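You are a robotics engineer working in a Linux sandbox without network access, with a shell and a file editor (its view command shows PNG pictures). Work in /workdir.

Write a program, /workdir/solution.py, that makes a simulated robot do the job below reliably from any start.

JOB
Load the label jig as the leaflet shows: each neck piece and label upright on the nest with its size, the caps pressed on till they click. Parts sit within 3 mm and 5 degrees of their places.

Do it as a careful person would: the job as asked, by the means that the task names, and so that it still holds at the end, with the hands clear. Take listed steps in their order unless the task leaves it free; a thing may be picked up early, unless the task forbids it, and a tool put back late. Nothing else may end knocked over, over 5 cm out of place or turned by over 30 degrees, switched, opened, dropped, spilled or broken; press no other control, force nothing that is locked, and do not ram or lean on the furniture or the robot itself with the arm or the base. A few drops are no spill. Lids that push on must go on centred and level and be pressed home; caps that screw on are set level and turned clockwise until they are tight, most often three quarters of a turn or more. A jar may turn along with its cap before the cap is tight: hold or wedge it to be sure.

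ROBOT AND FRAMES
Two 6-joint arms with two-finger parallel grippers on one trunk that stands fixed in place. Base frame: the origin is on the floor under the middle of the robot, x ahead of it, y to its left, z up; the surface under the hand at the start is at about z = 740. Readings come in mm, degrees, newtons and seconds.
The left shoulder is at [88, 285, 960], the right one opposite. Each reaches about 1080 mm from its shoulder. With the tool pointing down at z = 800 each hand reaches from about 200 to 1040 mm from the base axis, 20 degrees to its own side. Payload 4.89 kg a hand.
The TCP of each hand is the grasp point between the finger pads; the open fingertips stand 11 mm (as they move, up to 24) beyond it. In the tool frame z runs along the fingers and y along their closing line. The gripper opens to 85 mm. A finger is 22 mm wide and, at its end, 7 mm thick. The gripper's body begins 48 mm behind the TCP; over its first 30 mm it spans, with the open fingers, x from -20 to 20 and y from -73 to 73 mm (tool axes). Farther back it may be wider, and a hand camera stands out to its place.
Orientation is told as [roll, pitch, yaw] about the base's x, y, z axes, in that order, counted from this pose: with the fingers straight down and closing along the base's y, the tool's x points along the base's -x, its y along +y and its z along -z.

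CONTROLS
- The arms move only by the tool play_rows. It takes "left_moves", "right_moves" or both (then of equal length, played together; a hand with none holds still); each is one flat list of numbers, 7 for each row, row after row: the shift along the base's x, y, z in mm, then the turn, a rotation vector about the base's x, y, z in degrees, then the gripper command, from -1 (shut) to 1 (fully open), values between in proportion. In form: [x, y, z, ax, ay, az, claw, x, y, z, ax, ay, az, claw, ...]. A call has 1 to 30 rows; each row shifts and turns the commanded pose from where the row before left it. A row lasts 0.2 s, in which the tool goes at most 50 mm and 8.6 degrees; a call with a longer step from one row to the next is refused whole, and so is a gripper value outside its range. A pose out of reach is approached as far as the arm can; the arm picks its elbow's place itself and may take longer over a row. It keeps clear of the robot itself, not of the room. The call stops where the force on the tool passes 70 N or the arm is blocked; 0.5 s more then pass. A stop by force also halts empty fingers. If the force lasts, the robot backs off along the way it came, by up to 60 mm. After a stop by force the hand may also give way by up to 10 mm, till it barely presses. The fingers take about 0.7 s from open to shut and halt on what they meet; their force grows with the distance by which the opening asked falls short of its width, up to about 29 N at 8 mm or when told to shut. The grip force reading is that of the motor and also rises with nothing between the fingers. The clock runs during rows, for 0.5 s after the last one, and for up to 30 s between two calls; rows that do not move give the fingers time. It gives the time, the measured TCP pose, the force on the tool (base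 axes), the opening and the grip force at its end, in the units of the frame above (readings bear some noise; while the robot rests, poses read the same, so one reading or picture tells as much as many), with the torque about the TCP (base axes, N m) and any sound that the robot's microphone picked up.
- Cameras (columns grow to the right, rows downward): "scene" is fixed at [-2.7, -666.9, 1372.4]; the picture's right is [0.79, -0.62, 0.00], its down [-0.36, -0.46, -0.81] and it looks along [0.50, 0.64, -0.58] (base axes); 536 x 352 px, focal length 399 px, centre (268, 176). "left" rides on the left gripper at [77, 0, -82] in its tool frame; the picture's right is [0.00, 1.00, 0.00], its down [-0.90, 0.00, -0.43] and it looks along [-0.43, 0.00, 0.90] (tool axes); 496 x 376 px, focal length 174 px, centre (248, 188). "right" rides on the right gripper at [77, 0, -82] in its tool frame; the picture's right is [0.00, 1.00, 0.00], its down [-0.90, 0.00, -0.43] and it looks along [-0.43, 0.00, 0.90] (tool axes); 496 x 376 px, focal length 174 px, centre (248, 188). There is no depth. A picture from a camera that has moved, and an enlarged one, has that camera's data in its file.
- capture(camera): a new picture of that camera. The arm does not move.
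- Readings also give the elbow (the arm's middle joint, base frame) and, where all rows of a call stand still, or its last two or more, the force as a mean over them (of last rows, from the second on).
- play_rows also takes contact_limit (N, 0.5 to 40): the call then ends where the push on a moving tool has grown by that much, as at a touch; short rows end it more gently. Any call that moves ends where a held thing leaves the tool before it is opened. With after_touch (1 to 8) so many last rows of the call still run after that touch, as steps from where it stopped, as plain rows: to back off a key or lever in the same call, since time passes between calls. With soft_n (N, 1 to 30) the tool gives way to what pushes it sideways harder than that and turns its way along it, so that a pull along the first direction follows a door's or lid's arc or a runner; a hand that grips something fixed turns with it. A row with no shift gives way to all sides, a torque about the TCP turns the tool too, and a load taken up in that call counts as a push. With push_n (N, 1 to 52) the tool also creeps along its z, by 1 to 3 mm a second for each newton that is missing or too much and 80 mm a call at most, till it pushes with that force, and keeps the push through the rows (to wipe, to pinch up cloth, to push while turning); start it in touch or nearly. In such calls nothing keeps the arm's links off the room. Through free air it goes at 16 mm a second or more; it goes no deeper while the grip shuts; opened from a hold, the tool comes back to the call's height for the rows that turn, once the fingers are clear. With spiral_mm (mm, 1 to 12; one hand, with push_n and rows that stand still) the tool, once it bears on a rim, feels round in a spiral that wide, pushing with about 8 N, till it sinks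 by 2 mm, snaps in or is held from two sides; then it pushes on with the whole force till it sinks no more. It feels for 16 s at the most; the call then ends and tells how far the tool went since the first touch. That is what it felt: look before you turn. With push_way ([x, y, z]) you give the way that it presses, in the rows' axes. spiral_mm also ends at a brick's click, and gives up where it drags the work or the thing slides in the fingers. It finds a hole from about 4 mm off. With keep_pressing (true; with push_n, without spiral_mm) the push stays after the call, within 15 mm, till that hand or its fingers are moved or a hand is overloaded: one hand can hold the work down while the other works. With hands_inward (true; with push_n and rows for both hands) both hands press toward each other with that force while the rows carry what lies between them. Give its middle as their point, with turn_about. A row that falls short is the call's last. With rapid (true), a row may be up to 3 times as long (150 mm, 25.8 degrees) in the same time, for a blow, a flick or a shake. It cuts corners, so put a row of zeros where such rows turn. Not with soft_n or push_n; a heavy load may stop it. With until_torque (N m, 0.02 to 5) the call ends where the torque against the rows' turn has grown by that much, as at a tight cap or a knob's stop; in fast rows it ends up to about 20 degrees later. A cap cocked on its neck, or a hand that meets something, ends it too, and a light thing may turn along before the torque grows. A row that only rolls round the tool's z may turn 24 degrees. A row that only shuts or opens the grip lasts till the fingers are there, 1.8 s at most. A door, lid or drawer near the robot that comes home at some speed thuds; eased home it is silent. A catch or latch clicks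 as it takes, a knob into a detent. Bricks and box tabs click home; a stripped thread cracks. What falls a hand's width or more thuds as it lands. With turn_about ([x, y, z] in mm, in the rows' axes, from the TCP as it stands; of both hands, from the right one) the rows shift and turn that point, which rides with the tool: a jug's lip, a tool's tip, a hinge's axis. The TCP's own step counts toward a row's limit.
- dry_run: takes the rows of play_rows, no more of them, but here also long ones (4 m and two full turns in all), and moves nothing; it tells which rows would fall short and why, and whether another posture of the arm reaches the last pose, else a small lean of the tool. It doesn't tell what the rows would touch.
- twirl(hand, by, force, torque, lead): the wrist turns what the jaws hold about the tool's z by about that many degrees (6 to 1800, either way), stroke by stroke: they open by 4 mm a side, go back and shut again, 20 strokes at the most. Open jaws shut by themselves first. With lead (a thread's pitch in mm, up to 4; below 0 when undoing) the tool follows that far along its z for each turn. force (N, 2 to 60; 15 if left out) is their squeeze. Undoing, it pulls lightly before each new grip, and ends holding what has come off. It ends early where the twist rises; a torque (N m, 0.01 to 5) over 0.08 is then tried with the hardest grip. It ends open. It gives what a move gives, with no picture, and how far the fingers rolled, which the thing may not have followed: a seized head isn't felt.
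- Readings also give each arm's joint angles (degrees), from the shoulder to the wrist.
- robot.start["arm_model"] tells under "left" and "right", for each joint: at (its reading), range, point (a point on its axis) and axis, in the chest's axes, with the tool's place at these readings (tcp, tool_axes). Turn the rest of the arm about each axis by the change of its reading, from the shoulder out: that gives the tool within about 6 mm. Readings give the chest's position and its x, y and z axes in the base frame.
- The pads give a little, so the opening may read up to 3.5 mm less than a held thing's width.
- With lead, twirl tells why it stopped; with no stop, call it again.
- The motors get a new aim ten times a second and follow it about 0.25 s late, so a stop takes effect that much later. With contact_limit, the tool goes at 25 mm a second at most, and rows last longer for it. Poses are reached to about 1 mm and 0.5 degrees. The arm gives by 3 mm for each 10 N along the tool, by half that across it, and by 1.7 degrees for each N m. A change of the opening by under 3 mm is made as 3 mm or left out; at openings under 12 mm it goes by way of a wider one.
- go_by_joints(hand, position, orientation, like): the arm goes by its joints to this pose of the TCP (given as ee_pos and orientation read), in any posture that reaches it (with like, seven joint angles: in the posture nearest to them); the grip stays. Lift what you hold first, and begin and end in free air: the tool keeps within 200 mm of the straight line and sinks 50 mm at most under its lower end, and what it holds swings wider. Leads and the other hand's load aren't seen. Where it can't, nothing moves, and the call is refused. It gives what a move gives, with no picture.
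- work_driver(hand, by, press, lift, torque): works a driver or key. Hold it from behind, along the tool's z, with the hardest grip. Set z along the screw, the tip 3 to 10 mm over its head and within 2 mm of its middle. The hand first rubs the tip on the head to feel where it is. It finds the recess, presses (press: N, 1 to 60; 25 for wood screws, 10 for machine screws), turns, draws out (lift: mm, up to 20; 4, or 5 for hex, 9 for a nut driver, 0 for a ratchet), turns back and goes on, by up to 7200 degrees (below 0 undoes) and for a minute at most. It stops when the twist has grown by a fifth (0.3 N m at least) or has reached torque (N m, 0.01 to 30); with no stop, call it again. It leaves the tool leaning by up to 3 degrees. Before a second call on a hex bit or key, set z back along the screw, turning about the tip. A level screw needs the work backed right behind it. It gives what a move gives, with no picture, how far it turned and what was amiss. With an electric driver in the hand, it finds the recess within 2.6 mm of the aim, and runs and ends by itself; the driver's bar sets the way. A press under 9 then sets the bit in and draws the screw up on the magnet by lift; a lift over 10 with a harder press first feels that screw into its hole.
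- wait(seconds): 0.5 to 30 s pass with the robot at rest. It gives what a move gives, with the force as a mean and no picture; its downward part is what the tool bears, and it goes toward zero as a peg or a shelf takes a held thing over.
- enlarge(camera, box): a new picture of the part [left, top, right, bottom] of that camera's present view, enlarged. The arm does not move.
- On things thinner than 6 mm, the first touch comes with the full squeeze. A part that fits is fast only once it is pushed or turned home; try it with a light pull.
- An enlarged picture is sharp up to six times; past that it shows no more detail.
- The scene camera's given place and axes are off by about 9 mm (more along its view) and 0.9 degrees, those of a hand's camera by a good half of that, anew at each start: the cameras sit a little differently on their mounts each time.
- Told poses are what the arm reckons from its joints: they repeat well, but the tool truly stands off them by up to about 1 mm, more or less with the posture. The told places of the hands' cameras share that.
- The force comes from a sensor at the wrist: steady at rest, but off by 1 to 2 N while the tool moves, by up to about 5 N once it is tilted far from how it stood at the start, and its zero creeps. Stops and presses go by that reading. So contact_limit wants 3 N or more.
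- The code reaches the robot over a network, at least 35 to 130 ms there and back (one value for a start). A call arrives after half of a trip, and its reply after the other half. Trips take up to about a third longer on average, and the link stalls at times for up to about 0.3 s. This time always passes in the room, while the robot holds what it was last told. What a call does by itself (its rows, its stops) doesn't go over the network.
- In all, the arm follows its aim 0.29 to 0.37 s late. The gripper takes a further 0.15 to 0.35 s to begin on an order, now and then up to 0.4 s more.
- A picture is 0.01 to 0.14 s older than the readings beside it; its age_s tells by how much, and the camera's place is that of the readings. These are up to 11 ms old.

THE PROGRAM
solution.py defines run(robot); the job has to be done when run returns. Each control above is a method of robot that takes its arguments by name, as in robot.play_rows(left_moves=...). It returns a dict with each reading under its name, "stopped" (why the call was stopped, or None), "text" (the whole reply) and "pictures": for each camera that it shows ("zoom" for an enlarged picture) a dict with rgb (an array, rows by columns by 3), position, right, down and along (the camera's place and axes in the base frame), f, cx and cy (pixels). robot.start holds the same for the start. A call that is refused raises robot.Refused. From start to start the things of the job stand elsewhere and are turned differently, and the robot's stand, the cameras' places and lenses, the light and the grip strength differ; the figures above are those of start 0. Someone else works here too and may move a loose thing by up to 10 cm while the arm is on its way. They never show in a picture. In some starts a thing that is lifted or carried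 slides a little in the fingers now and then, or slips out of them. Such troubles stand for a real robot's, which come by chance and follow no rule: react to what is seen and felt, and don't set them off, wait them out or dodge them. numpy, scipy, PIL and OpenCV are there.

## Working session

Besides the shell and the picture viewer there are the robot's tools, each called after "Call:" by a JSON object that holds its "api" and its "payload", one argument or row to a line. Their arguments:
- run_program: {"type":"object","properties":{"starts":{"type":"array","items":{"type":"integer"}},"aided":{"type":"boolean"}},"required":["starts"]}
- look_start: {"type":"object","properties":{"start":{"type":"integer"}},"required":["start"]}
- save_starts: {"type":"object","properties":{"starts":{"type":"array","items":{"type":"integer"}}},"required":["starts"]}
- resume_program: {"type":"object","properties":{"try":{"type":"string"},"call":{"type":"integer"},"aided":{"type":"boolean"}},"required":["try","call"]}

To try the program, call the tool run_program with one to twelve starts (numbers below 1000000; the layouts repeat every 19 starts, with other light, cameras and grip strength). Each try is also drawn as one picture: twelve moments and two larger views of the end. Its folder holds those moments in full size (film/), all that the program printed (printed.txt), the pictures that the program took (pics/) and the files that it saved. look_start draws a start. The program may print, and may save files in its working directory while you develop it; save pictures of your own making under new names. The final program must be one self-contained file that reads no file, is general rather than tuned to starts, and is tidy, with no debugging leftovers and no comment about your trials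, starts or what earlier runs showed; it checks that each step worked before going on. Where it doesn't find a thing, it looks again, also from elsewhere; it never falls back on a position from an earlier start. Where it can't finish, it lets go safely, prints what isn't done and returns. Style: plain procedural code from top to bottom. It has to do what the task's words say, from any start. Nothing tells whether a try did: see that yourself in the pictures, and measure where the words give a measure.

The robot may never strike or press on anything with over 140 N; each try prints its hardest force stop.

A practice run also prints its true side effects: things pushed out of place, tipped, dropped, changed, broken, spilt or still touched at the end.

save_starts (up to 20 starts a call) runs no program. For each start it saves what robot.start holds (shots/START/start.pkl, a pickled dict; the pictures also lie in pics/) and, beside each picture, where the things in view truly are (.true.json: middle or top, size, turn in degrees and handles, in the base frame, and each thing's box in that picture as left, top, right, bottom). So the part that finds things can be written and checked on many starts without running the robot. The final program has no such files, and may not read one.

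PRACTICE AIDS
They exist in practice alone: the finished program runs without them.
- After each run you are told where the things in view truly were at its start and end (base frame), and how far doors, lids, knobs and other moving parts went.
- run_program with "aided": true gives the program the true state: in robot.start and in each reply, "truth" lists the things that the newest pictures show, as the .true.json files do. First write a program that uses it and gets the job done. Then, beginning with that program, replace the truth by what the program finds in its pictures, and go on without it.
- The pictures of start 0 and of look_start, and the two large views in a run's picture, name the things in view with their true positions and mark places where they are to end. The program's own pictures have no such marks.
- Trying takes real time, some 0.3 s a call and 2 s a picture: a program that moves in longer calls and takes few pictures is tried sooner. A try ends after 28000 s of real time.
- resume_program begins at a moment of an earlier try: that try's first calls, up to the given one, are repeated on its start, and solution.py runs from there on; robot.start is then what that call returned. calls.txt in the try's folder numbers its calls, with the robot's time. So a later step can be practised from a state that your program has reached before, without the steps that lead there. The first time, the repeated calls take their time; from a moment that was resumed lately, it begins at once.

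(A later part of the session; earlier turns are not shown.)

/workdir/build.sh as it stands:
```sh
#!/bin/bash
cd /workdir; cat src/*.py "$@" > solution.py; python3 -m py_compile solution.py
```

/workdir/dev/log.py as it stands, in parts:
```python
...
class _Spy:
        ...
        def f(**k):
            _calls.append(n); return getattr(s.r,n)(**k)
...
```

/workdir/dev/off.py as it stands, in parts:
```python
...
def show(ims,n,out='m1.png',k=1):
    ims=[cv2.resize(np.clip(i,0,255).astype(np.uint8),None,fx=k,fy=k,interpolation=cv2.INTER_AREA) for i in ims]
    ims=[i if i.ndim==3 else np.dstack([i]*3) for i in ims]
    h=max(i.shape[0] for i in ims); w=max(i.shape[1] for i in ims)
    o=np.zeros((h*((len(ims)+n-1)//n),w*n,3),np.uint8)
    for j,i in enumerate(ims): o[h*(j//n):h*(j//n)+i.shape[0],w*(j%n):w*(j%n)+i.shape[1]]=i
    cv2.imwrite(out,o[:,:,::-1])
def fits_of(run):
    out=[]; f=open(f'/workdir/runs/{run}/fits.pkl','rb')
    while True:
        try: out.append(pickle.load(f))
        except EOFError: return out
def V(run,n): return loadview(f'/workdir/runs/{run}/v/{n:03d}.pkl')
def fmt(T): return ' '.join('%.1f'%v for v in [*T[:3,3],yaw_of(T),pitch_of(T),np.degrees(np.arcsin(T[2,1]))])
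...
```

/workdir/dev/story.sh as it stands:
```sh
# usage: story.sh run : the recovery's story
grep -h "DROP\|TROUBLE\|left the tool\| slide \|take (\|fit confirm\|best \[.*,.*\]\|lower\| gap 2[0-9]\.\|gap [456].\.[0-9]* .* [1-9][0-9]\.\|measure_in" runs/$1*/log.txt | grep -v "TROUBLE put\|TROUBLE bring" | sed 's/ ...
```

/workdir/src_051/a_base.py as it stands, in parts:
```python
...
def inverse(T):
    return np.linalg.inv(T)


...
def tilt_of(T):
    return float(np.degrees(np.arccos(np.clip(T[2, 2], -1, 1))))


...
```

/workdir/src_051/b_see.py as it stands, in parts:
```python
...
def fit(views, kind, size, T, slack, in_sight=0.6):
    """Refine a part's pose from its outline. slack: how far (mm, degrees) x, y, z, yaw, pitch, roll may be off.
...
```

```bash
cd /workdir && sh dev/story.sh 051_start4 | cut -c1-150 | head -30
```

```text
 406.9    best [5, 6, 7] neck piece L | 68.3 305.4 1.8 -90.1 0.3 11.8 | s 0.93
 406.9 TROUBLE work_free the neck piece lies where it can neither be pinched nor slid
 421.2    best [10, 11, 12] neck piece L | 68.2 305.3 1.9 -90.1 0.1 11.5 | s 0.94
 421.2 TROUBLE work_free the neck piece lies where it can neither be pinched nor slid
```

```bash
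cd /workdir; rm -rf src_051; cp -r src src_051; ./build.sh dev/log.py; df -h /workdir | tail -1
```

```text
/dev/vda        252G   17G   65G  21% /
```

Call:
{"api": "run_program", "payload": {
  "starts": [57,58,59,60,61,62,63,64,65,66,67,68]
}}

```text
start 57: the program ran to its end; ended at 652 s after 780 calls; force stops 0; side effects: none; picture: runs/052_start57/film.png
truly, at the start (base frame, mm): label jig plate middle [445.0, 50.0, 757.0], turned -90.0 degrees; silicone pad middle [368.0, 414.0, 752.0], turned -90.0 degrees; small neck piece middle [535.0, 277.0, 756.0], turned -90.0 degrees; small neck label middle [385.0, -147.0, 755.0], turned -90.0 degrees; silicone pad middle [368.0, 276.0, 752.0], turned -90.0 degrees; medium neck piece middle [452.0, 277.0, 756.0], turned -90.0 degrees; medium neck label middle [525.0, -147.0, 755.0], turned -90.0 degrees; silicone pad middle [282.0, 414.0, 752.0], turned -90.0 degrees; large neck piece middle [535.0, 413.0, 756.0], turned -90.0 degrees; large neck label middle [315.0, -147.0, 755.0], turned -90.0 degrees; silicone pad middle [259.0, 276.0, 752.0], turned 116.0 degrees; extra large neck piece middle [452.0, 413.0, 756.0], turned -90.0 degrees; extra large neck label middle [455.0, -147.0, 755.0], turned -90.0 degrees; window guide middle [407.0, -289.0, 765.0], turned -178.0 degrees; window guide middle [410.0, -350.0, 765.0], turned 0.0 degrees; clamp cap middle [593.0, -169.0, 749.0], turned 46.0 degrees
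truly, at the end (base frame, mm): label jig plate middle [445.0, 50.0, 757.0], turned -90.0 degrees; silicone pad middle [497.0, 110.0, 756.0], turned -90.0 degrees; small neck piece middle [497.0, 109.0, 761.0], turned -90.0 degrees; small neck label middle [497.0, 110.0, 762.0], turned -89.0 degrees; silicone pad middle [497.0, -9.0, 756.0], turned -90.0 degrees; medium neck piece middle [498.0, -10.0, 761.0], turned -90.0 degrees; medium neck label middle [496.0, -10.0, 762.0], turned -90.0 degrees; silicone pad middle [407.0, 110.0, 756.0], turned -90.0 degrees; large neck piece middle [408.0, 109.0, 761.0], turned -90.0 degrees; large neck label middle [406.0, 110.0, 762.0], turned -90.0 degrees; silicone pad middle [407.0, -10.0, 756.0], turned 90.0 degrees; extra large neck piece middle [408.0, -10.0, 761.0], turned -90.0 degrees; extra large neck label middle [407.0, -10.0, 762.0], turned -90.0 degrees; window guide middle [496.0, 50.0, 772.0], turned -90.0 degrees; window guide middle [405.0, 50.0, 772.0], turned 90.0 degrees; clamp cap middle [496.0, 174.0, 773.0], turned -130.0 degrees
Trying again: the fingers met something beside the cap.
Trying again: the fingers met something beside the cap.
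Trying again: the fingers met something beside the cap.
The jig is loaded.

start 58: the program ran to its end; ended at 627 s after 614 calls; force stops 0; side effects: none; picture: runs/052_start58/film.png
truly, at the start (base frame, mm): label jig plate middle [545.0, -150.0, 757.0], turned -90.0 degrees; silicone pad middle [468.0, 214.0, 752.0], turned -90.0 degrees; small neck piece middle [635.0, 77.0, 756.0], turned -90.0 degrees; small neck label middle [485.0, -347.0, 755.0], turned -90.0 degrees; silicone pad middle [468.0, 76.0, 752.0], turned -90.0 degrees; medium neck piece middle [552.0, 77.0, 756.0], turned -90.0 degrees; medium neck label middle [625.0, -347.0, 755.0], turned -90.0 degrees; silicone pad middle [361.0, 249.0, 752.0], turned -87.0 degrees; large neck piece middle [635.0, 213.0, 756.0], turned -90.0 degrees; large neck label middle [415.0, -347.0, 755.0], turned -90.0 degrees; silicone pad middle [380.0, 27.0, 752.0], turned 114.0 degrees; extra large neck piece middle [552.0, 213.0, 756.0], turned -90.0 degrees; extra large neck label middle [555.0, -347.0, 755.0], turned -90.0 degrees; window guide middle [502.0, -464.0, 765.0], turned 177.0 degrees; window guide middle [510.0, -550.0, 765.0], turned 0.0 degrees; clamp cap middle [607.0, -411.0, 756.0], turned -18.0 degrees
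truly, at the end (base frame, mm): label jig plate middle [545.0, -150.0, 757.0], turned -90.0 degrees; silicone pad middle [597.0, -90.0, 756.0], turned -90.0 degrees; small neck piece middle [598.0, -90.0, 761.0], turned -91.0 degrees; small neck label middle [595.0, -89.0, 762.0], turned -91.0 degrees; silicone pad middle [597.0, -209.0, 756.0], turned -90.0 degrees; medium neck piece middle [596.0, -209.0, 761.0], turned -90.0 degrees; medium neck label middle [596.0, -210.0, 762.0], turned -90.0 degrees; silicone pad middle [507.0, -90.0, 756.0], turned -90.0 degrees; large neck piece middle [507.0, -89.0, 761.0], turned -90.0 degrees; large neck label middle [505.0, -90.0, 762.0], turned -91.0 degrees; silicone pad middle [507.0, -210.0, 756.0], turned 90.0 degrees; extra large neck piece middle [507.0, -209.0, 761.0], turned -90.0 degrees; extra large neck label middle [506.0, -210.0, 762.0], turned -90.0 degrees; window guide middle [596.0, -150.0, 772.0], turned 90.0 degrees; window guide middle [507.0, -149.0, 772.0], turned -90.0 degrees; clamp cap middle [506.0, -26.0, 773.0], turned -18.0 degrees
Trying again: the pad does not go down into its place.
The jig is loaded.

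start 59: the program ran to its end; ended at 538 s after 572 calls; force stops 0; side effects: none; picture: runs/052_start59/film.png
truly, at the start (base frame, mm): label jig plate middle [445.0, -150.0, 757.0], turned -90.0 degrees; silicone pad middle [368.0, 214.0, 752.0], turned -90.0 degrees; small neck piece middle [535.0, 77.0, 756.0], turned -90.0 degrees; small neck label middle [385.0, -347.0, 755.0], turned -90.0 degrees; silicone pad middle [368.0, 76.0, 752.0], turned -90.0 degrees; medium neck piece middle [452.0, 77.0, 756.0], turned -90.0 degrees; medium neck label middle [525.0, -347.0, 755.0], turned -90.0 degrees; silicone pad middle [248.0, 249.0, 752.0], turned -90.0 degrees; large neck piece middle [535.0, 213.0, 756.0], turned -90.0 degrees; large neck label middle [315.0, -347.0, 755.0], turned -90.0 degrees; silicone pad middle [282.0, 76.0, 752.0], turned -90.0 degrees; extra large neck piece middle [452.0, 213.0, 756.0], turned -90.0 degrees; extra large neck label middle [455.0, -347.0, 755.0], turned -90.0 degrees; window guide middle [410.0, -475.0, 765.0], turned 0.0 degrees; window guide middle [410.0, -550.0, 765.0], turned 0.0 degrees; clamp cap middle [570.0, -372.0, 756.0], turned 49.0 degrees
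truly, at the end (base frame, mm): label jig plate middle [445.0, -150.0, 757.0], turned -90.0 degrees; silicone pad middle [497.0, -90.0, 756.0], turned -90.0 degrees; small neck piece middle [496.0, -90.0, 761.0], turned -90.0 degrees; small neck label middle [496.0, -90.0, 762.0], turned -89.0 degrees; silicone pad middle [497.0, -210.0, 756.0], turned -90.0 degrees; medium neck piece middle [496.0, -209.0, 761.0], turned -89.0 degrees; medium neck label middle [496.0, -209.0, 762.0], turned -90.0 degrees; silicone pad middle [408.0, -90.0, 756.0], turned -90.0 degrees; large neck piece middle [407.0, -89.0, 761.0], turned -90.0 degrees; large neck label middle [406.0, -90.0, 762.0], turned -90.0 degrees; silicone pad middle [408.0, -210.0, 756.0], turned -90.0 degrees; extra large neck piece middle [407.0, -210.0, 761.0], turned -90.0 degrees; extra large neck label middle [406.0, -210.0, 762.0], turned -89.0 degrees; window guide middle [496.0, -151.0, 772.0], turned -90.0 degrees; window guide middle [407.0, -149.0, 772.0], turned 90.0 degrees; clamp cap middle [406.0, -26.0, 773.0], turned 49.0 degrees
The jig is loaded.

start 60: the program ran to its end; ended at 570 s after 543 calls; force stops 0; side effects: none; picture: runs/052_start60/film.png
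truly, at the start (base frame, mm): label jig plate middle [445.0, 0.0, 757.0], turned -90.0 degrees; silicone pad middle [368.0, 364.0, 752.0], turned -90.0 degrees; small neck piece middle [535.0, 227.0, 756.0], turned -90.0 degrees; small neck label middle [373.0, -194.0, 755.0], turned -90.0 degrees; silicone pad middle [368.0, 226.0, 752.0], turned -90.0 degrees; medium neck piece middle [452.0, 227.0, 756.0], turned -90.0 degrees; medium neck label middle [513.0, -193.0, 755.0], turned -90.0 degrees; silicone pad middle [265.0, 428.0, 752.0], turned -85.0 degrees; large neck piece middle [535.0, 363.0, 756.0], turned -90.0 degrees; large neck label middle [303.0, -194.0, 755.0], turned -90.0 degrees; silicone pad middle [282.0, 226.0, 752.0], turned -90.0 degrees; extra large neck piece middle [452.0, 363.0, 756.0], turned -90.0 degrees; extra large neck label middle [443.0, -193.0, 755.0], turned -90.0 degrees; window guide middle [398.0, -322.0, 765.0], turned 0.0 degrees; window guide middle [399.0, -397.0, 765.0], turned 0.0 degrees; clamp cap middle [544.0, -259.0, 756.0], turned -166.0 degrees
truly, at the end (base frame, mm): label jig plate middle [445.0, 0.0, 757.0], turned -90.0 degrees; silicone pad middle [497.0, 60.0, 756.0], turned -90.0 degrees; small neck piece middle [496.0, 60.0, 761.0], turned -90.0 degrees; small neck label middle [496.0, 60.0, 762.0], turned -90.0 degrees; silicone pad middle [497.0, -59.0, 756.0], turned -90.0 degrees; medium neck piece middle [497.0, -61.0, 761.0], turned -90.0 degrees; medium neck label middle [496.0, -60.0, 762.0], turned -89.0 degrees; silicone pad middle [407.0, 60.0, 756.0], turned -90.0 degrees; large neck piece middle [407.0, 59.0, 761.0], turned -90.0 degrees; large neck label middle [406.0, 60.0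, 762.0], turned -90.0 degrees; silicone pad middle [407.0, -60.0, 756.0], turned -90.0 degrees; extra large neck piece middle [408.0, -61.0, 761.0], turned -90.0 degrees; extra large neck label middle [406.0, -60.0, 762.0], turned -90.0 degrees; window guide middle [495.0, -1.0, 772.0], turned 90.0 degrees; window guide middle [406.0, 0.0, 772.0], turned -90.0 degrees; clamp cap middle [406.0, -124.0, 773.0], turned -166.0 degrees
The jig is loaded.

start 61: the program ran to its end; ended at 660 s after 720 calls; force stops 0; side effects: none; picture: runs/052_start61/film.png
truly, at the start (base frame, mm): label jig plate middle [495.0, -100.0, 757.0], turned -90.0 degrees; silicone pad middle [418.0, 264.0, 752.0], turned -90.0 degrees; small neck piece middle [585.0, 127.0, 756.0], turned -90.0 degrees; small neck label middle [435.0, -297.0, 755.0], turned -90.0 degrees; silicone pad middle [418.0, 126.0, 752.0], turned -90.0 degrees; medium neck piece middle [502.0, 127.0, 756.0], turned -90.0 degrees; medium neck label middle [575.0, -297.0, 755.0], turned -90.0 degrees; silicone pad middle [332.0, 264.0, 752.0], turned -90.0 degrees; large neck piece middle [585.0, 263.0, 756.0], turned -90.0 degrees; large neck label middle [365.0, -297.0, 755.0], turned -90.0 degrees; silicone pad middle [332.0, 126.0, 752.0], turned -90.0 degrees; extra large neck piece middle [502.0, 263.0, 756.0], turned -90.0 degrees; extra large neck label middle [505.0, -297.0, 755.0], turned -90.0 degrees; window guide middle [460.0, -425.0, 765.0], turned 0.0 degrees; window guide middle [460.0, -500.0, 765.0], turned 0.0 degrees; clamp cap middle [623.0, -343.0, 756.0], turned -10.0 degrees
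truly, at the end (base frame, mm): label jig plate middle [495.0, -100.0, 757.0], turned -90.0 degrees; silicone pad middle [547.0, -39.0, 756.0], turned -90.0 degrees; small neck piece middle [546.0, -40.0, 761.0], turned -89.0 degrees; small neck label middle [547.0, -40.0, 762.0], turned -89.0 degrees; silicone pad middle [547.0, -159.0, 756.0], turned -90.0 degrees; medium neck piece middle [548.0, -160.0, 761.0], turned -90.0 degrees; medium neck label middle [547.0, -159.0, 762.0], turned -91.0 degrees; silicone pad middle [458.0, -39.0, 756.0], turned -90.0 degrees; large neck piece middle [457.0, -39.0, 761.0], turned -90.0 degrees; large neck label middle [455.0, -40.0, 762.0], turned -90.0 degrees; silicone pad middle [457.0, -159.0, 756.0], turned -90.0 degrees; extra large neck piece middle [457.0, -160.0, 761.0], turned -89.0 degrees; extra large neck label middle [457.0, -160.0, 762.0], turned -91.0 degrees; window guide middle [545.0, -100.0, 772.0], turned -90.0 degrees; window guide middle [456.0, -100.0, 772.0], turned -90.0 degrees; clamp cap middle [456.0, 24.0, 773.0], turned -10.0 degrees
Trying again: the neck piece does not sit true.
Trying again: a cap is not where it was.
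Trying again: a label is not in the fingers.
The jig is loaded.

start 62: the program ran to its end; ended at 655 s after 639 calls; force stops 0; side effects: none; picture: runs/052_start62/film.png
truly, at the start (base frame, mm): label jig plate middle [495.0, -50.0, 757.0], turned -90.0 degrees; silicone pad middle [413.0, 313.0, 752.0], turned -89.0 degrees; small neck piece middle [582.0, 180.0, 756.0], turned -89.0 degrees; small neck label middle [435.0, -247.0, 755.0], turned -90.0 degrees; silicone pad middle [415.0, 175.0, 752.0], turned -89.0 degrees; medium neck piece middle [499.0, 178.0, 756.0], turned -89.0 degrees; medium neck label middle [575.0, -247.0, 755.0], turned -90.0 degrees; large neck piece middle [579.0, 316.0, 756.0], turned -89.0 degrees; large neck label middle [365.0, -247.0, 755.0], turned -90.0 degrees; extra large neck piece middle [497.0, 314.0, 756.0], turned -89.0 degrees; extra large neck label middle [505.0, -247.0, 755.0], turned -90.0 degrees; window guide middle [460.0, -375.0, 765.0], turned 0.0 degrees; window guide middle [460.0, -450.0, 765.0], turned 0.0 degrees; clamp cap middle [647.0, -332.0, 748.0], turned 40.0 degrees; clamp cap middle [364.0, -312.0, 756.0], turned -73.0 degrees; clamp cap middle [321.0, -230.0, 756.0], turned 148.0 degrees
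truly, at the end (base frame, mm): label jig plate middle [495.0, -50.0, 757.0], turned -90.0 degrees; silicone pad middle [547.0, 10.0, 756.0], turned -90.0 degrees; small neck piece middle [547.0, 10.0, 761.0], turned -90.0 degrees; small neck label middle [546.0, 10.0, 762.0], turned -91.0 degrees; silicone pad middle [547.0, -110.0, 756.0], turned -90.0 degrees; medium neck piece middle [546.0, -110.0, 761.0], turned -90.0 degrees; medium neck label middle [546.0, -110.0, 762.0], turned -90.0 degrees; silicone pad middle [458.0, 10.0, 756.0], turned -90.0 degrees; large neck piece middle [456.0, 10.0, 761.0], turned -90.0 degrees; large neck label middle [457.0, 10.0, 762.0], turned -90.0 degrees; silicone pad middle [457.0, -110.0, 756.0], turned -90.0 degrees; extra large neck piece middle [456.0, -109.0, 761.0], turned -90.0 degrees; extra large neck label middle [457.0, -110.0, 762.0], turned -91.0 degrees; window guide middle [547.0, -49.0, 772.0], turned 90.0 degrees; window guide middle [456.0, -50.0, 772.0], turned -90.0 degrees; clamp cap middle [456.0, -174.0, 773.0], turned 40.0 degrees
Trying again: the neck piece does not sit true.
Trying again: the neck piece does not sit true.
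The jig is loaded.

start 63: the program ran to its end; ended at 618 s after 593 calls; force stops 0; side effects: none; picture: runs/052_start63/film.png
truly, at the start (base frame, mm): label jig plate middle [495.0, 50.0, 757.0], turned -90.0 degrees; silicone pad middle [418.0, 414.0, 752.0], turned -90.0 degrees; small neck piece middle [585.0, 277.0, 756.0], turned -90.0 degrees; small neck label middle [435.0, -147.0, 755.0], turned -90.0 degrees; silicone pad middle [418.0, 276.0, 752.0], turned -90.0 degrees; medium neck piece middle [502.0, 277.0, 756.0], turned -90.0 degrees; medium neck label middle [575.0, -147.0, 755.0], turned -90.0 degrees; silicone pad middle [311.0, 473.0, 752.0], turned -65.0 degrees; large neck piece middle [585.0, 413.0, 756.0], turned -90.0 degrees; large neck label middle [365.0, -147.0, 755.0], turned -90.0 degrees; silicone pad middle [305.0, 312.0, 752.0], turned -169.0 degrees; extra large neck piece middle [502.0, 413.0, 756.0], turned -90.0 degrees; extra large neck label middle [505.0, -147.0, 755.0], turned -90.0 degrees; window guide middle [460.0, -275.0, 765.0], turned 0.0 degrees; window guide middle [460.0, -350.0, 765.0], turned 0.0 degrees; clamp cap middle [602.0, -223.0, 756.0], turned 106.0 degrees
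truly, at the end (base frame, mm): label jig plate middle [495.0, 50.0, 757.0], turned -90.0 degrees; silicone pad middle [547.0, 110.0, 756.0], turned -90.0 degrees; small neck piece middle [547.0, 110.0, 761.0], turned -90.0 degrees; small neck label middle [547.0, 110.0, 762.0], turned -90.0 degrees; silicone pad middle [547.0, -10.0, 756.0], turned -90.0 degrees; medium neck piece middle [547.0, -10.0, 761.0], turned -90.0 degrees; medium neck label middle [546.0, -10.0, 762.0], turned -90.0 degrees; silicone pad middle [457.0, 111.0, 756.0], turned -90.0 degrees; large neck piece middle [458.0, 109.0, 761.0], turned -90.0 degrees; large neck label middle [456.0, 110.0, 762.0], turned -89.0 degrees; silicone pad middle [457.0, -10.0, 756.0], turned -90.0 degrees; extra large neck piece middle [457.0, -10.0, 761.0], turned -90.0 degrees; extra large neck label middle [456.0, -10.0, 762.0], turned -90.0 degrees; window guide middle [546.0, 51.0, 772.0], turned -90.0 degrees; window guide middle [456.0, 51.0, 772.0], turned 90.0 degrees; clamp cap middle [456.0, -74.0, 773.0], turned 106.0 degrees
The jig is loaded.

start 64: the program ran to its end; ended at 601 s after 642 calls; force stops 0; side effects: none; picture: runs/052_start64/film.png
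truly, at the start (base frame, mm): label jig plate middle [545.0, -100.0, 757.0], turned -90.0 degrees; silicone pad middle [468.0, 264.0, 752.0], turned -90.0 degrees; small neck piece middle [635.0, 127.0, 756.0], turned -90.0 degrees; small neck label middle [485.0, -297.0, 755.0], turned -90.0 degrees; silicone pad middle [468.0, 126.0, 752.0], turned -90.0 degrees; medium neck piece middle [552.0, 127.0, 756.0], turned -90.0 degrees; medium neck label middle [625.0, -297.0, 755.0], turned -90.0 degrees; silicone pad middle [358.0, 284.0, 752.0], turned 30.0 degrees; large neck piece middle [635.0, 263.0, 756.0], turned -90.0 degrees; large neck label middle [415.0, -297.0, 755.0], turned -90.0 degrees; silicone pad middle [382.0, 126.0, 752.0], turned -90.0 degrees; extra large neck piece middle [552.0, 263.0, 756.0], turned -90.0 degrees; extra large neck label middle [555.0, -297.0, 755.0], turned -90.0 degrees; window guide middle [510.0, -425.0, 765.0], turned 0.0 degrees; window guide middle [510.0, -500.0, 765.0], turned 0.0 degrees; clamp cap middle [685.0, -397.0, 748.0], turned -8.0 degrees
truly, at the end (base frame, mm): label jig plate middle [545.0, -100.0, 757.0], turned -90.0 degrees; silicone pad middle [597.0, -40.0, 756.0], turned -90.0 degrees; small neck piece middle [597.0, -40.0, 761.0], turned -90.0 degrees; small neck label middle [596.0, -40.0, 762.0], turned -89.0 degrees; silicone pad middle [597.0, -160.0, 756.0], turned -90.0 degrees; medium neck piece middle [597.0, -160.0, 761.0], turned -90.0 degrees; medium neck label middle [597.0, -160.0, 763.0], turned -88.0 degrees; silicone pad middle [507.0, -40.0, 756.0], turned 90.0 degrees; large neck piece middle [507.0, -40.0, 761.0], turned -90.0 degrees; large neck label middle [506.0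, -40.0, 762.0], turned -89.0 degrees; silicone pad middle [507.0, -160.0, 756.0], turned -90.0 degrees; extra large neck piece middle [506.0, -160.0, 761.0], turned -90.0 degrees; extra large neck label middle [507.0, -160.0, 762.0], turned -89.0 degrees; window guide middle [596.0, -100.0, 772.0], turned 90.0 degrees; window guide middle [506.0, -100.0, 772.0], turned 90.0 degrees; clamp cap middle [506.0, -224.0, 773.0], turned -7.0 degrees
The jig is loaded.

start 65: the program ran to its end; ended at 769 s after 922 calls; force stops 0; side effects: none; picture: runs/052_start65/film.png
truly, at the start (base frame, mm): label jig plate middle [445.0, -50.0, 757.0], turned -90.0 degrees; silicone pad middle [368.0, 314.0, 752.0], turned -90.0 degrees; small neck piece middle [535.0, 177.0, 756.0], turned -90.0 degrees; small neck label middle [385.0, -247.0, 755.0], turned -90.0 degrees; silicone pad middle [368.0, 176.0, 752.0], turned -90.0 degrees; medium neck piece middle [452.0, 177.0, 756.0], turned -90.0 degrees; medium neck label middle [525.0, -247.0, 755.0], turned -90.0 degrees; silicone pad middle [264.0, 353.0, 752.0], turned 12.0 degrees; large neck piece middle [535.0, 313.0, 756.0], turned -90.0 degrees; large neck label middle [315.0, -247.0, 755.0], turned -90.0 degrees; silicone pad middle [267.0, 122.0, 752.0], turned 177.0 degrees; extra large neck piece middle [452.0, 313.0, 756.0], turned -90.0 degrees; extra large neck label middle [455.0, -247.0, 755.0], turned -90.0 degrees; window guide middle [410.0, -375.0, 765.0], turned 0.0 degrees; window guide middle [410.0, -450.0, 765.0], turned 0.0 degrees; clamp cap middle [574.0, -238.0, 756.0], turned -100.0 degrees
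truly, at the end (base frame, mm): label jig plate middle [445.0, -50.0, 757.0], turned -90.0 degrees; silicone pad middle [497.0, 11.0, 756.0], turned -90.0 degrees; small neck piece middle [497.0, 10.0, 761.0], turned -90.0 degrees; small neck label middle [496.0, 10.0, 762.0], turned -90.0 degrees; silicone pad middle [497.0, -110.0, 756.0], turned -90.0 degrees; medium neck piece middle [497.0, -111.0, 761.0], turned -90.0 degrees; medium neck label middle [496.0, -109.0, 762.0], turned -90.0 degrees; silicone pad middle [407.0, 10.0, 756.0], turned 90.0 degrees; large neck piece middle [406.0, 11.0, 761.0], turned -90.0 degrees; large neck label middle [406.0, 10.0, 762.0], turned -91.0 degrees; silicone pad middle [407.0, -110.0, 756.0], turned 90.0 degrees; extra large neck piece middle [407.0, -110.0, 761.0], turned -90.0 degrees; extra large neck label middle [406.0, -109.0, 762.0], turned -90.0 degrees; window guide middle [496.0, -49.0, 772.0], turned -90.0 degrees; window guide middle [406.0, -49.0, 772.0], turned -90.0 degrees; clamp cap middle [406.0, 74.0, 773.0], turned -100.0 degrees
Trying again: a pad is not where it was.
Trying again: the neck piece does not sit true.
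Trying again: the neck piece does not sit true.
The jig is loaded.

start 66: the program ran to its end; ended at 617 s after 633 calls; force stops 0; side effects: none; picture: runs/052_start66/film.png
truly, at the start (base frame, mm): label jig plate middle [495.0, 0.0, 757.0], turned -90.0 degrees; silicone pad middle [418.0, 364.0, 752.0], turned -90.0 degrees; small neck piece middle [585.0, 227.0, 756.0], turned -90.0 degrees; small neck label middle [435.0, -197.0, 755.0], turned -90.0 degrees; silicone pad middle [418.0, 226.0, 752.0], turned -90.0 degrees; medium neck piece middle [502.0, 227.0, 756.0], turned -90.0 degrees; medium neck label middle [575.0, -197.0, 755.0], turned -90.0 degrees; silicone pad middle [294.0, 388.0, 752.0], turned -83.0 degrees; large neck piece middle [585.0, 363.0, 756.0], turned -90.0 degrees; large neck label middle [365.0, -197.0, 755.0], turned -90.0 degrees; silicone pad middle [332.0, 226.0, 752.0], turned -90.0 degrees; extra large neck piece middle [502.0, 363.0, 756.0], turned -90.0 degrees; extra large neck label middle [505.0, -197.0, 755.0], turned -90.0 degrees; window guide middle [460.0, -325.0, 765.0], turned 0.0 degrees; window guide middle [460.0, -400.0, 765.0], turned 0.0 degrees; clamp cap middle [575.0, -276.0, 756.0], turned 100.0 degrees
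truly, at the end (base frame, mm): label jig plate middle [495.0, 0.0, 757.0], turned -90.0 degrees; silicone pad middle [458.0, -60.0, 756.0], turned -90.0 degrees; small neck piece middle [547.0, 60.0, 761.0], turned -89.0 degrees; small neck label middle [546.0, 60.0, 762.0], turned -91.0 degrees; silicone pad middle [457.0, 60.0, 756.0], turned -90.0 degrees; medium neck piece middle [547.0, -59.0, 761.0], turned -90.0 degrees; medium neck label middle [546.0, -60.0, 762.0], turned -90.0 degrees; silicone pad middle [547.0, 60.0, 756.0], turned -90.0 degrees; large neck piece middle [457.0, 60.0, 761.0], turned -90.0 degrees; large neck label middle [456.0, 60.0, 762.0], turned -90.0 degrees; silicone pad middle [547.0, -59.0, 756.0], turned -90.0 degrees; extra large neck piece middle [458.0, -59.0, 761.0], turned -90.0 degrees; extra large neck label middle [456.0, -60.0, 762.0], turned -90.0 degrees; window guide middle [547.0, 1.0, 772.0], turned 90.0 degrees; window guide middle [455.0, 0.0, 772.0], turned -90.0 degrees; clamp cap middle [456.0, -124.0, 773.0], turned 100.0 degrees
Trying again: the left hand stopped on its way (stopped in row 10 (left hand): the held thing left the tool; the commanded pose is now the measured one).
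The jig is loaded.

start 67: the program ran to its end; ended at 659 s after 645 calls; force stops 0; side effects: none; picture: runs/052_start67/film.png
truly, at the start (base frame, mm): label jig plate middle [595.0, 0.0, 757.0], turned -90.0 degrees; silicone pad middle [528.0, 356.0, 752.0], turned 88.0 degrees; small neck piece middle [685.0, 227.0, 756.0], turned -90.0 degrees; small neck label middle [535.0, -197.0, 755.0], turned -90.0 degrees; silicone pad middle [518.0, 226.0, 752.0], turned -90.0 degrees; medium neck piece middle [602.0, 227.0, 756.0], turned -90.0 degrees; medium neck label middle [675.0, -197.0, 755.0], turned -90.0 degrees; silicone pad middle [431.0, 397.0, 752.0], turned 105.0 degrees; large neck piece middle [685.0, 363.0, 756.0], turned -90.0 degrees; large neck label middle [465.0, -197.0, 755.0], turned -90.0 degrees; silicone pad middle [390.0, 210.0, 751.0], turned 85.0 degrees; extra large neck piece middle [602.0, 363.0, 756.0], turned -90.0 degrees; extra large neck label middle [605.0, -197.0, 755.0], turned -90.0 degrees; window guide middle [560.0, -325.0, 765.0], turned 0.0 degrees; window guide middle [560.0, -400.0, 765.0], turned 0.0 degrees; clamp cap middle [640.0, -264.0, 756.0], turned -90.0 degrees
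truly, at the end (base frame, mm): label jig plate middle [595.0, 0.0, 757.0], turned -90.0 degrees; silicone pad middle [647.0, 59.0, 756.0], turned 90.0 degrees; small neck piece middle [648.0, 60.0, 761.0], turned -89.0 degrees; small neck label middle [646.0, 60.0, 762.0], turned -90.0 degrees; silicone pad middle [647.0, -60.0, 756.0], turned -90.0 degrees; medium neck piece middle [647.0, -60.0, 761.0], turned -89.0 degrees; medium neck label middle [646.0, -61.0, 762.0], turned -90.0 degrees; silicone pad middle [557.0, 60.0, 756.0], turned 90.0 degrees; large neck piece middle [558.0, 59.0, 761.0], turned -90.0 degrees; large neck label middle [557.0, 60.0, 763.0], turned -91.0 degrees; silicone pad middle [557.0, -60.0, 756.0], turned 90.0 degrees; extra large neck piece middle [558.0, -60.0, 761.0], turned -90.0 degrees; extra large neck label middle [557.0, -61.0, 762.0], turned -91.0 degrees; window guide middle [646.0, -1.0, 772.0], turned 90.0 degrees; window guide middle [555.0, 0.0, 772.0], turned 90.0 degrees; clamp cap middle [556.0, 124.0, 773.0], turned -90.0 degrees
Trying again: a label is not in the fingers.
The jig is loaded.

start 68: the program ran to its end; ended at 614 s after 620 calls; force stops 0; side effects: none; picture: runs/052_start68/film.png
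truly, at the start (base frame, mm): label jig plate middle [545.0, -100.0, 757.0], turned -90.0 degrees; silicone pad middle [468.0, 264.0, 752.0], turned -90.0 degrees; small neck piece middle [635.0, 127.0, 756.0], turned -90.0 degrees; small neck label middle [485.0, -297.0, 755.0], turned -90.0 degrees; silicone pad middle [468.0, 126.0, 752.0], turned -90.0 degrees; medium neck piece middle [552.0, 127.0, 756.0], turned -90.0 degrees; medium neck label middle [625.0, -297.0, 755.0], turned -90.0 degrees; silicone pad middle [336.0, 240.0, 750.0], turned -89.0 degrees; large neck piece middle [635.0, 263.0, 756.0], turned -90.0 degrees; large neck label middle [415.0, -297.0, 755.0], turned -90.0 degrees; silicone pad middle [351.0, 112.0, 752.0], turned 120.0 degrees; extra large neck piece middle [552.0, 263.0, 756.0], turned -90.0 degrees; extra large neck label middle [555.0, -297.0, 755.0], turned -90.0 degrees; window guide middle [510.0, -425.0, 765.0], turned 0.0 degrees; window guide middle [510.0, -500.0, 765.0], turned 0.0 degrees; clamp cap middle [655.0, -373.0, 756.0], turned 28.0 degrees
truly, at the end (base frame, mm): label jig plate middle [545.0, -100.0, 757.0], turned -90.0 degrees; silicone pad middle [597.0, -40.0, 756.0], turned -90.0 degrees; small neck piece middle [598.0, -39.0, 761.0], turned -90.0 degrees; small neck label middle [596.0, -40.0, 762.0], turned -89.0 degrees; silicone pad middle [597.0, -159.0, 756.0], turned -90.0 degrees; medium neck piece middle [597.0, -159.0, 761.0], turned -90.0 degrees; medium neck label middle [596.0, -161.0, 762.0], turned -89.0 degrees; silicone pad middle [507.0, -40.0, 756.0], turned -90.0 degrees; large neck piece middle [508.0, -40.0, 761.0], turned -90.0 degrees; large neck label middle [506.0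, -40.0, 762.0], turned -90.0 degrees; silicone pad middle [507.0, -159.0, 756.0], turned 90.0 degrees; extra large neck piece middle [506.0, -160.0, 761.0], turned -90.0 degrees; extra large neck label middle [506.0, -160.0, 762.0], turned -89.0 degrees; window guide middle [597.0, -100.0, 772.0], turned 90.0 degrees; window guide middle [507.0, -100.0, 772.0], turned -90.0 degrees; clamp cap middle [506.0, -224.0, 773.0], turned 28.0 degrees
The jig is loaded.
```

```bash
cd /workdir; grep -h "label M" runs/052_start64/log.txt | grep "confirm\|measure" | cut -c1-140; grep -h "label L" runs/052_start67/log.txt | grep "confirm\|measure\|best" | cut -c1-140; echo; sed -n '1,/TROUBLE/p' runs/052_start58/log.txt | tail -14 | cut -c1-175; echo; sed -n '1,/TROUBLE/p' runs/052_start65/log.txt | tail -12 | cut -c1-150
```

```text
 566.2    fit measure_in_hand [163] label M | 52.3 -59.6 23.2 -91.5 0.4 -1.2 | d -0.0 1.1 0.2 -1.7 0.1 -1.2 | s 0.83
 572.5    fit confirm [164] label M | 52.1 -60.8 10.2 -88.2 -0.4 0.9 | d 0.8 1.1 0.7 1.8 -0.4 0.9 | s 0.97
 596.5    fit confirm [173] label M | 52.2 -60.4 11.0 -88.3 -0.5 2.4 | d 0.4 1.2 1.5 1.7 -0.5 2.4 | s 1.00
 625.0    best [165, 166, 167] label L | -129.6 -197.2 3.3 -89.9 0.0 -0.2 | d 0.4 -0.6 0.3 0.1 -0.2 -0.1 | s 0.80
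 645.3    fit measure_in_hand [170] label L | -38.6 60.0 21.4 -88.4 0.3 -1.4 | d -0.4 1.2 -0.0 1.4 0.4 -1.2 | s 0.83
 651.0    fit confirm [171] label L | -38.2 60.7 9.7 -91.1 0.5 0.7 | d -0.7 0.8 0.2 -1.1 0.5 0.7 | s 0.98
 654.5    fit confirm [176] label L | -38.5 60.8 8.9 -91.3 1.0 2.5 | d -0.8 0.5 -0.6 -1.3 1.0 2.5 | s 1.00

  93.7 take ('pad', None) call 107
  99.2    fit look_again [36] pad None | -164.9 177.4 -3.8 114.4 0.2 0.3 | d 0.7 -0.3 0.2 0.1 0.3 -0.1 | s 1.00
 102.4    lower -164.9 177.4 18.8 -65.6 -0.0 0.0 -> -0.3 err 0.6 0.6 -0.3 -0.4 -0.0 -0.1 [0.5, -0.3, 0.3] [0.06, 0.05, 0.0] 
 104.7    gap 48.0 53.9 26.3
 106.0 put ('pad', None) 3 call 114
 108.6    fit measure_in_hand [38] pad None | -37.3 -60.2 30.6 89.7 -0.4 -0.1 | d 0.3 -0.6 1.0 -0.2 -0.2 -0.2 | s 1.00
 112.1    lower -38.2 -60.7 22.0 -90.1 0.0 -0.0 -> 4.1 err 0.1 -0.1 4.1 0.2 0.1 0.4 [0.3, 1.0, 0.1] [0.05, -0.03, 0.0] stopped in row 14 (left hand):
 113.4    fit measure_in_hand [39] pad None | -38.2 -60.4 16.7 90.1 0.3 0.1 | d 0.0 -0.1 -0.4 -0.0 0.1 -0.0 | s 1.00
 115.6    lower -38.3 -60.7 22.4 -90.1 0.1 -0.0 -> 4.1 err 0.2 0.4 4.1 -0.2 0.1 -0.3 [0.2, 0.7, -0.1] [-0.02, -0.01, 0.02] stopped in row 7 (left hand): 
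 119.1    lower -37.4 -60.7 22.4 -90.1 0.1 -0.0 -> 3.4 err -0.4 0.3 3.4 0.2 0.0 0.3 [0.5, 0.8, -0.3] [0.07, 0.04, -0.01] stopped in row 8 (left hand): 
 122.5    lower -39.2 -60.7 22.4 -90.1 0.1 -0.0 -> 4.1 err 0.3 -0.1 4.1 -0.3 0.1 -0.4 [0.5, 0.4, 0.0] [0.0, 0.0, 0.02] stopped in row 8 (left hand): 
 126.3    lower -38.3 -59.8 22.4 -90.1 0.1 -0.0 -> 2.6 err 0.2 -0.0 2.6 -0.2 0.0 -0.1 [0.1, 0.5, -0.3] [-0.01, -0.02, 0.01] stopped in row 8 (left hand): 
 129.6    lower -38.3 -61.6 22.4 -90.1 0.1 -0.0 -> 4.3 err -0.4 0.1 4.3 0.2 0.1 -0.1 [0.6, 1.3, -0.6] [0.0, 0.03, -0.02] stopped in row 7 (left hand): 
 130.9 TROUBLE put the pad does not go down into its place

  97.3    lower -178.5 171.2 18.8 -2.8 -0.0 0.0 -> 0.3 err -0.0 0.5 0.3 0.1 -0.2 -0.1 [-0.5, 0.1, 0.2] [-0.03, -0.07, 0.01] 
  99.5    gap 48.0 54.1 18.9
 100.7 put ('pad', None) 3 call 114
 104.3    fit measure_in_hand [38] pad None | -37.1 -59.9 29.8 90.0 -0.2 -0.1 | d 0.5 -0.4 -0.1 0.0 -0.2 0.1 | s 1.00
 107.8    lower -38.0 -60.5 23.5 -89.9 -0.3 -0.1 -> 0.3 err -0.2 -0.1 0.3 0.1 0.2 0.1 [-1.1, 0.7, 1.2] [-0.11, 0.01, -0.02] stopped in row 14 (left ha
 109.2    gap 64.0 64.4 0.0
 110.5 confirm ('pad', None) 3 call 122
 110.5    fit confirm [39] pad None | -38.1 -60.8 0.2 -90.0 0.7 0.1 | d 0.8 -0.1 0.2 -0.0 0.7 0.1 | s 0.84
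 110.5 == load_one pad call 123
 110.5 take ('pad', None) call 123
 114.0    fit look_again [40] pad None | -77.1 364.3 -4.0 90.1 0.0 -0.5 | d 0.0 0.0 0.0 -0.0 0.0 0.0 | s 0.00
 114.0 TROUBLE take a pad is not where it was
```

```bash
cd /workdir && python3 - <<'E'
exec(open('/workdir/dev/off.py').read())
ims=[V('052_start64',164)['rgb']*1.2,V('052_start64',173)['rgb']*1.2,V('052_start67',171)['rgb']*1.2]
show(ims,3,k=.95)
E
grep "guide" runs/052_start64/log.txt | grep confirm | cut -c1-120; grep -B3 "confirm ('label', 'M')" runs/052_start64/log.txt | head -4 | cut -c1-170
```

```text
 259.9 confirm ('guide', None) 0 call 262
 259.9    fit confirm [80] guide None | 51.4 -0.4 9.5 -90.3 0.2 0.2 | d 0.4 0.4 -0.0 -0.3 0.2 0.2 | s 0.94
 279.8 confirm ('guide', None) 1 call 278
 279.8    fit confirm [84] guide None | -38.8 -0.0 9.3 -90.3 -0.1 -0.2 | d 0.0 0.2 -0.2 -0.3 -0.1 -0.2 | s 0.98
 283.3 confirm ('guide', None) 1 call 283
 283.3    fit confirm [86] guide None | -38.3 -0.0 9.5 -90.3 0.1 -0.3 | d 0.0 0.7 -0.0 -0.3 0.1 -0.3 | s 0.96
 283.3 confirm ('guide', None) 0 call 284
 283.3    fit confirm [87] guide None | 51.6 -0.4 9.4 -90.2 -0.1 0.3 | d 0.4 0.6 -0.1 -0.2 -0.1 0.3 | s 1.00
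 568.1    lower 50.5 -59.7 36.6 -88.4 0.1 0.6 -> -0.2 err 0.3 -0.0 -0.2 0.1 -0.5 0.1 [0.0, -0.4, 0.9] [0.03, -0.04, 0.04] stopped in row 6 (right hand):
 569.5    gap 31.200000000000003 30.7 0.1
 571.2    gap 34.0 33.9 0.1
 572.5 confirm ('label', 'M') 1 call 612
```

View /workdir/m1.png

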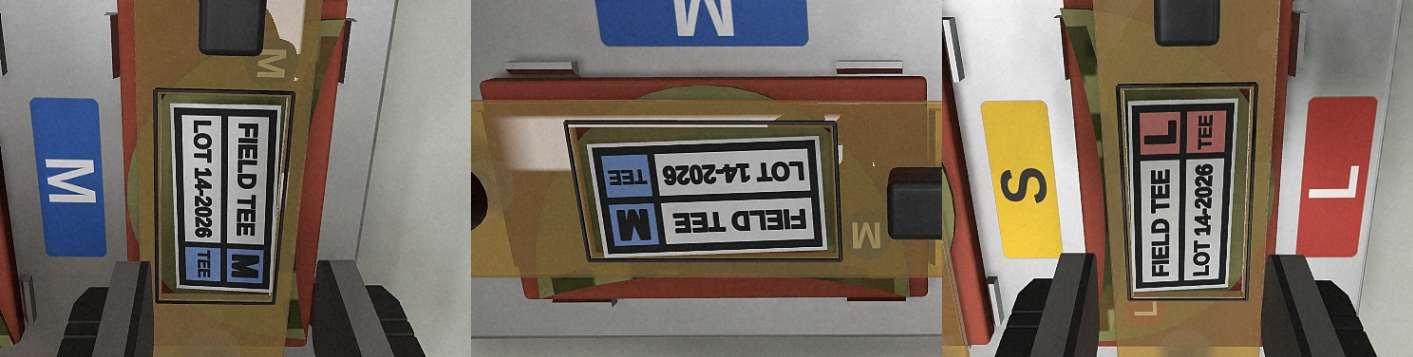

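```bash
cd /workdir && cat > dev/tilt.py <<'E'
exec(open('/workdir/dev/off.py').read())
import os
for d in sorted(glob.glob('/workdir/runs/'+sys.argv[1]+'*')):
    run=os.path.basename(d); F=[f for f in fits_of(run) if f['kind']=='label' and f['who']=='confirm']
    for size in ('S','M','L','XL'):
        G=[f for f in F if f['size']==size][-2:]
        if len(G)<2: continue
        vs=[V(run,f['views'][0]) for f in G]; P=G[-1]['T0']
        T,s=fit(vs,'label',size,G[-1]['T'],(6,6,6,6,10,10)); e=inverse(P)@T
        one=[fit([v],'label',size,P,(6,6,6,6,10,10))[0] for v in vs]
        if tilt_of(e)>float(sys.argv[2]): print(run,size,'joint',fmt(e),'s %.2f'%s,'| single',' / '.join(fmt(inverse(P)@o) for o in one))
E
python3 dev/tilt.py 052 1.0;  python3 dev/tilt.py 038 1.0; python3 dev/tilt.py 030 1.0
```

```text
052_start57 S joint -0.3 0.6 0.4 0.5 0.1 -1.0 s 0.99 | single -0.1 0.5 -0.1 0.5 -0.2 -0.6 / -0.4 0.9 -0.3 0.6 0.4 -0.3
052_start57 XL joint 0.3 0.8 -1.3 -0.2 -0.8 -1.5 s 1.00 | single -0.0 0.7 -0.2 -0.2 -0.0 -0.3 / -0.1 1.1 -0.3 -0.2 0.0 0.0
052_start59 S joint 0.5 0.5 -0.8 0.5 -1.0 2.0 s 0.94 | single 0.3 0.8 0.1 0.6 -0.2 0.5 / 0.4 0.1 0.5 0.7 0.4 -0.3
052_start59 XL joint 0.5 -0.2 0.7 0.6 0.7 0.9 s 1.00 | single 0.7 -0.1 -0.1 0.7 0.1 0.1 / 0.8 -0.3 0.0 0.7 0.1 -0.1
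052_start63 L joint -0.1 0.0 -0.9 0.7 0.2 -1.3 s 1.00 | single -0.1 -0.1 -0.2 0.7 0.1 -0.0 / 0.3 0.2 -0.1 0.6 0.1 0.2
052_start64 M joint 0.3 1.0 2.0 1.8 -0.0 6.0 s 1.00 | single 0.6 1.0 1.2 1.8 -0.5 5.9 / 0.3 1.1 1.8 1.7 -0.6 5.4
052_start65 XL joint -1.0 0.2 0.2 -0.2 0.6 0.9 s 1.00 | single -0.8 0.3 -0.5 -0.2 0.2 -0.1 / -0.8 0.1 -0.2 -0.2 0.3 0.2
052_start66 XL joint -0.6 -0.1 0.6 -0.2 0.6 1.0 s 1.00 | single -0.3 -0.1 -0.3 -0.2 -0.1 -0.0 / -0.4 -0.3 -0.2 -0.2 0.1 0.2
052_start67 L joint -0.5 0.7 0.7 -1.2 0.6 5.9 s 0.99 | single -0.3 0.7 1.1 -1.2 0.3 6.1 / -0.4 0.8 1.3 -1.2 0.3 6.3
052_start67 XL joint 0.6 1.2 0.2 -0.9 -0.1 1.1 s 0.99 | single 0.5 1.3 -0.2 -1.0 0.1 -0.0 / 0.7 1.0 -0.2 -0.9 0.0 0.2
038_start24 XL joint -0.0 0.6 0.7 -1.0 0.8 2.4 s 0.99 | single 0.2 0.7 -0.4 -0.9 0.0 0.1 / 0.3 0.4 -0.1 -1.0 0.0 0.0
038_start29 L joint -0.1 0.6 0.3 -0.5 -0.5 0.9 s 1.00 | single -0.5 0.7 -0.6 -0.5 0.1 0.1 / -0.3 0.5 -0.3 -0.6 0.2 0.0
038_start35 S joint -1.1 0.0 -1.2 0.4 0.8 1.0 s 1.00 | single -0.6 0.1 0.1 0.3 0.2 0.3 / -0.6 -0.4 0.1 0.4 0.3 -0.3
038_start35 L joint -0.3 0.4 0.9 -0.7 -0.6 1.4 s 0.99 | single -0.6 0.6 0.1 -0.7 0.1 0.1 / -0.6 0.2 0.0 -0.7 0.1 0.1
030_start20 L joint 0.0 0.5 -0.8 0.2 0.2 -1.1 s 1.00 | single -0.1 0.4 -0.4 0.3 -0.0 0.1 / 0.3 0.6 -0.4 0.2 0.1 0.0
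030_start26 M joint -0.9 -0.3 1.1 -0.2 0.8 -1.4 s 1.00 | single -0.3 -0.4 -0.1 -0.4 -0.0 -0.4 / -0.7 -0.0 -0.1 -0.4 -0.1 -0.4
030_start33 XL joint 0.9 -0.6 0.2 0.0 0.3 1.4 s 0.99 | single 0.6 -0.5 0.1 0.0 -0.1 -0.6 / 1.1 -0.8 -0.4 0.0 -0.1 0.2
```

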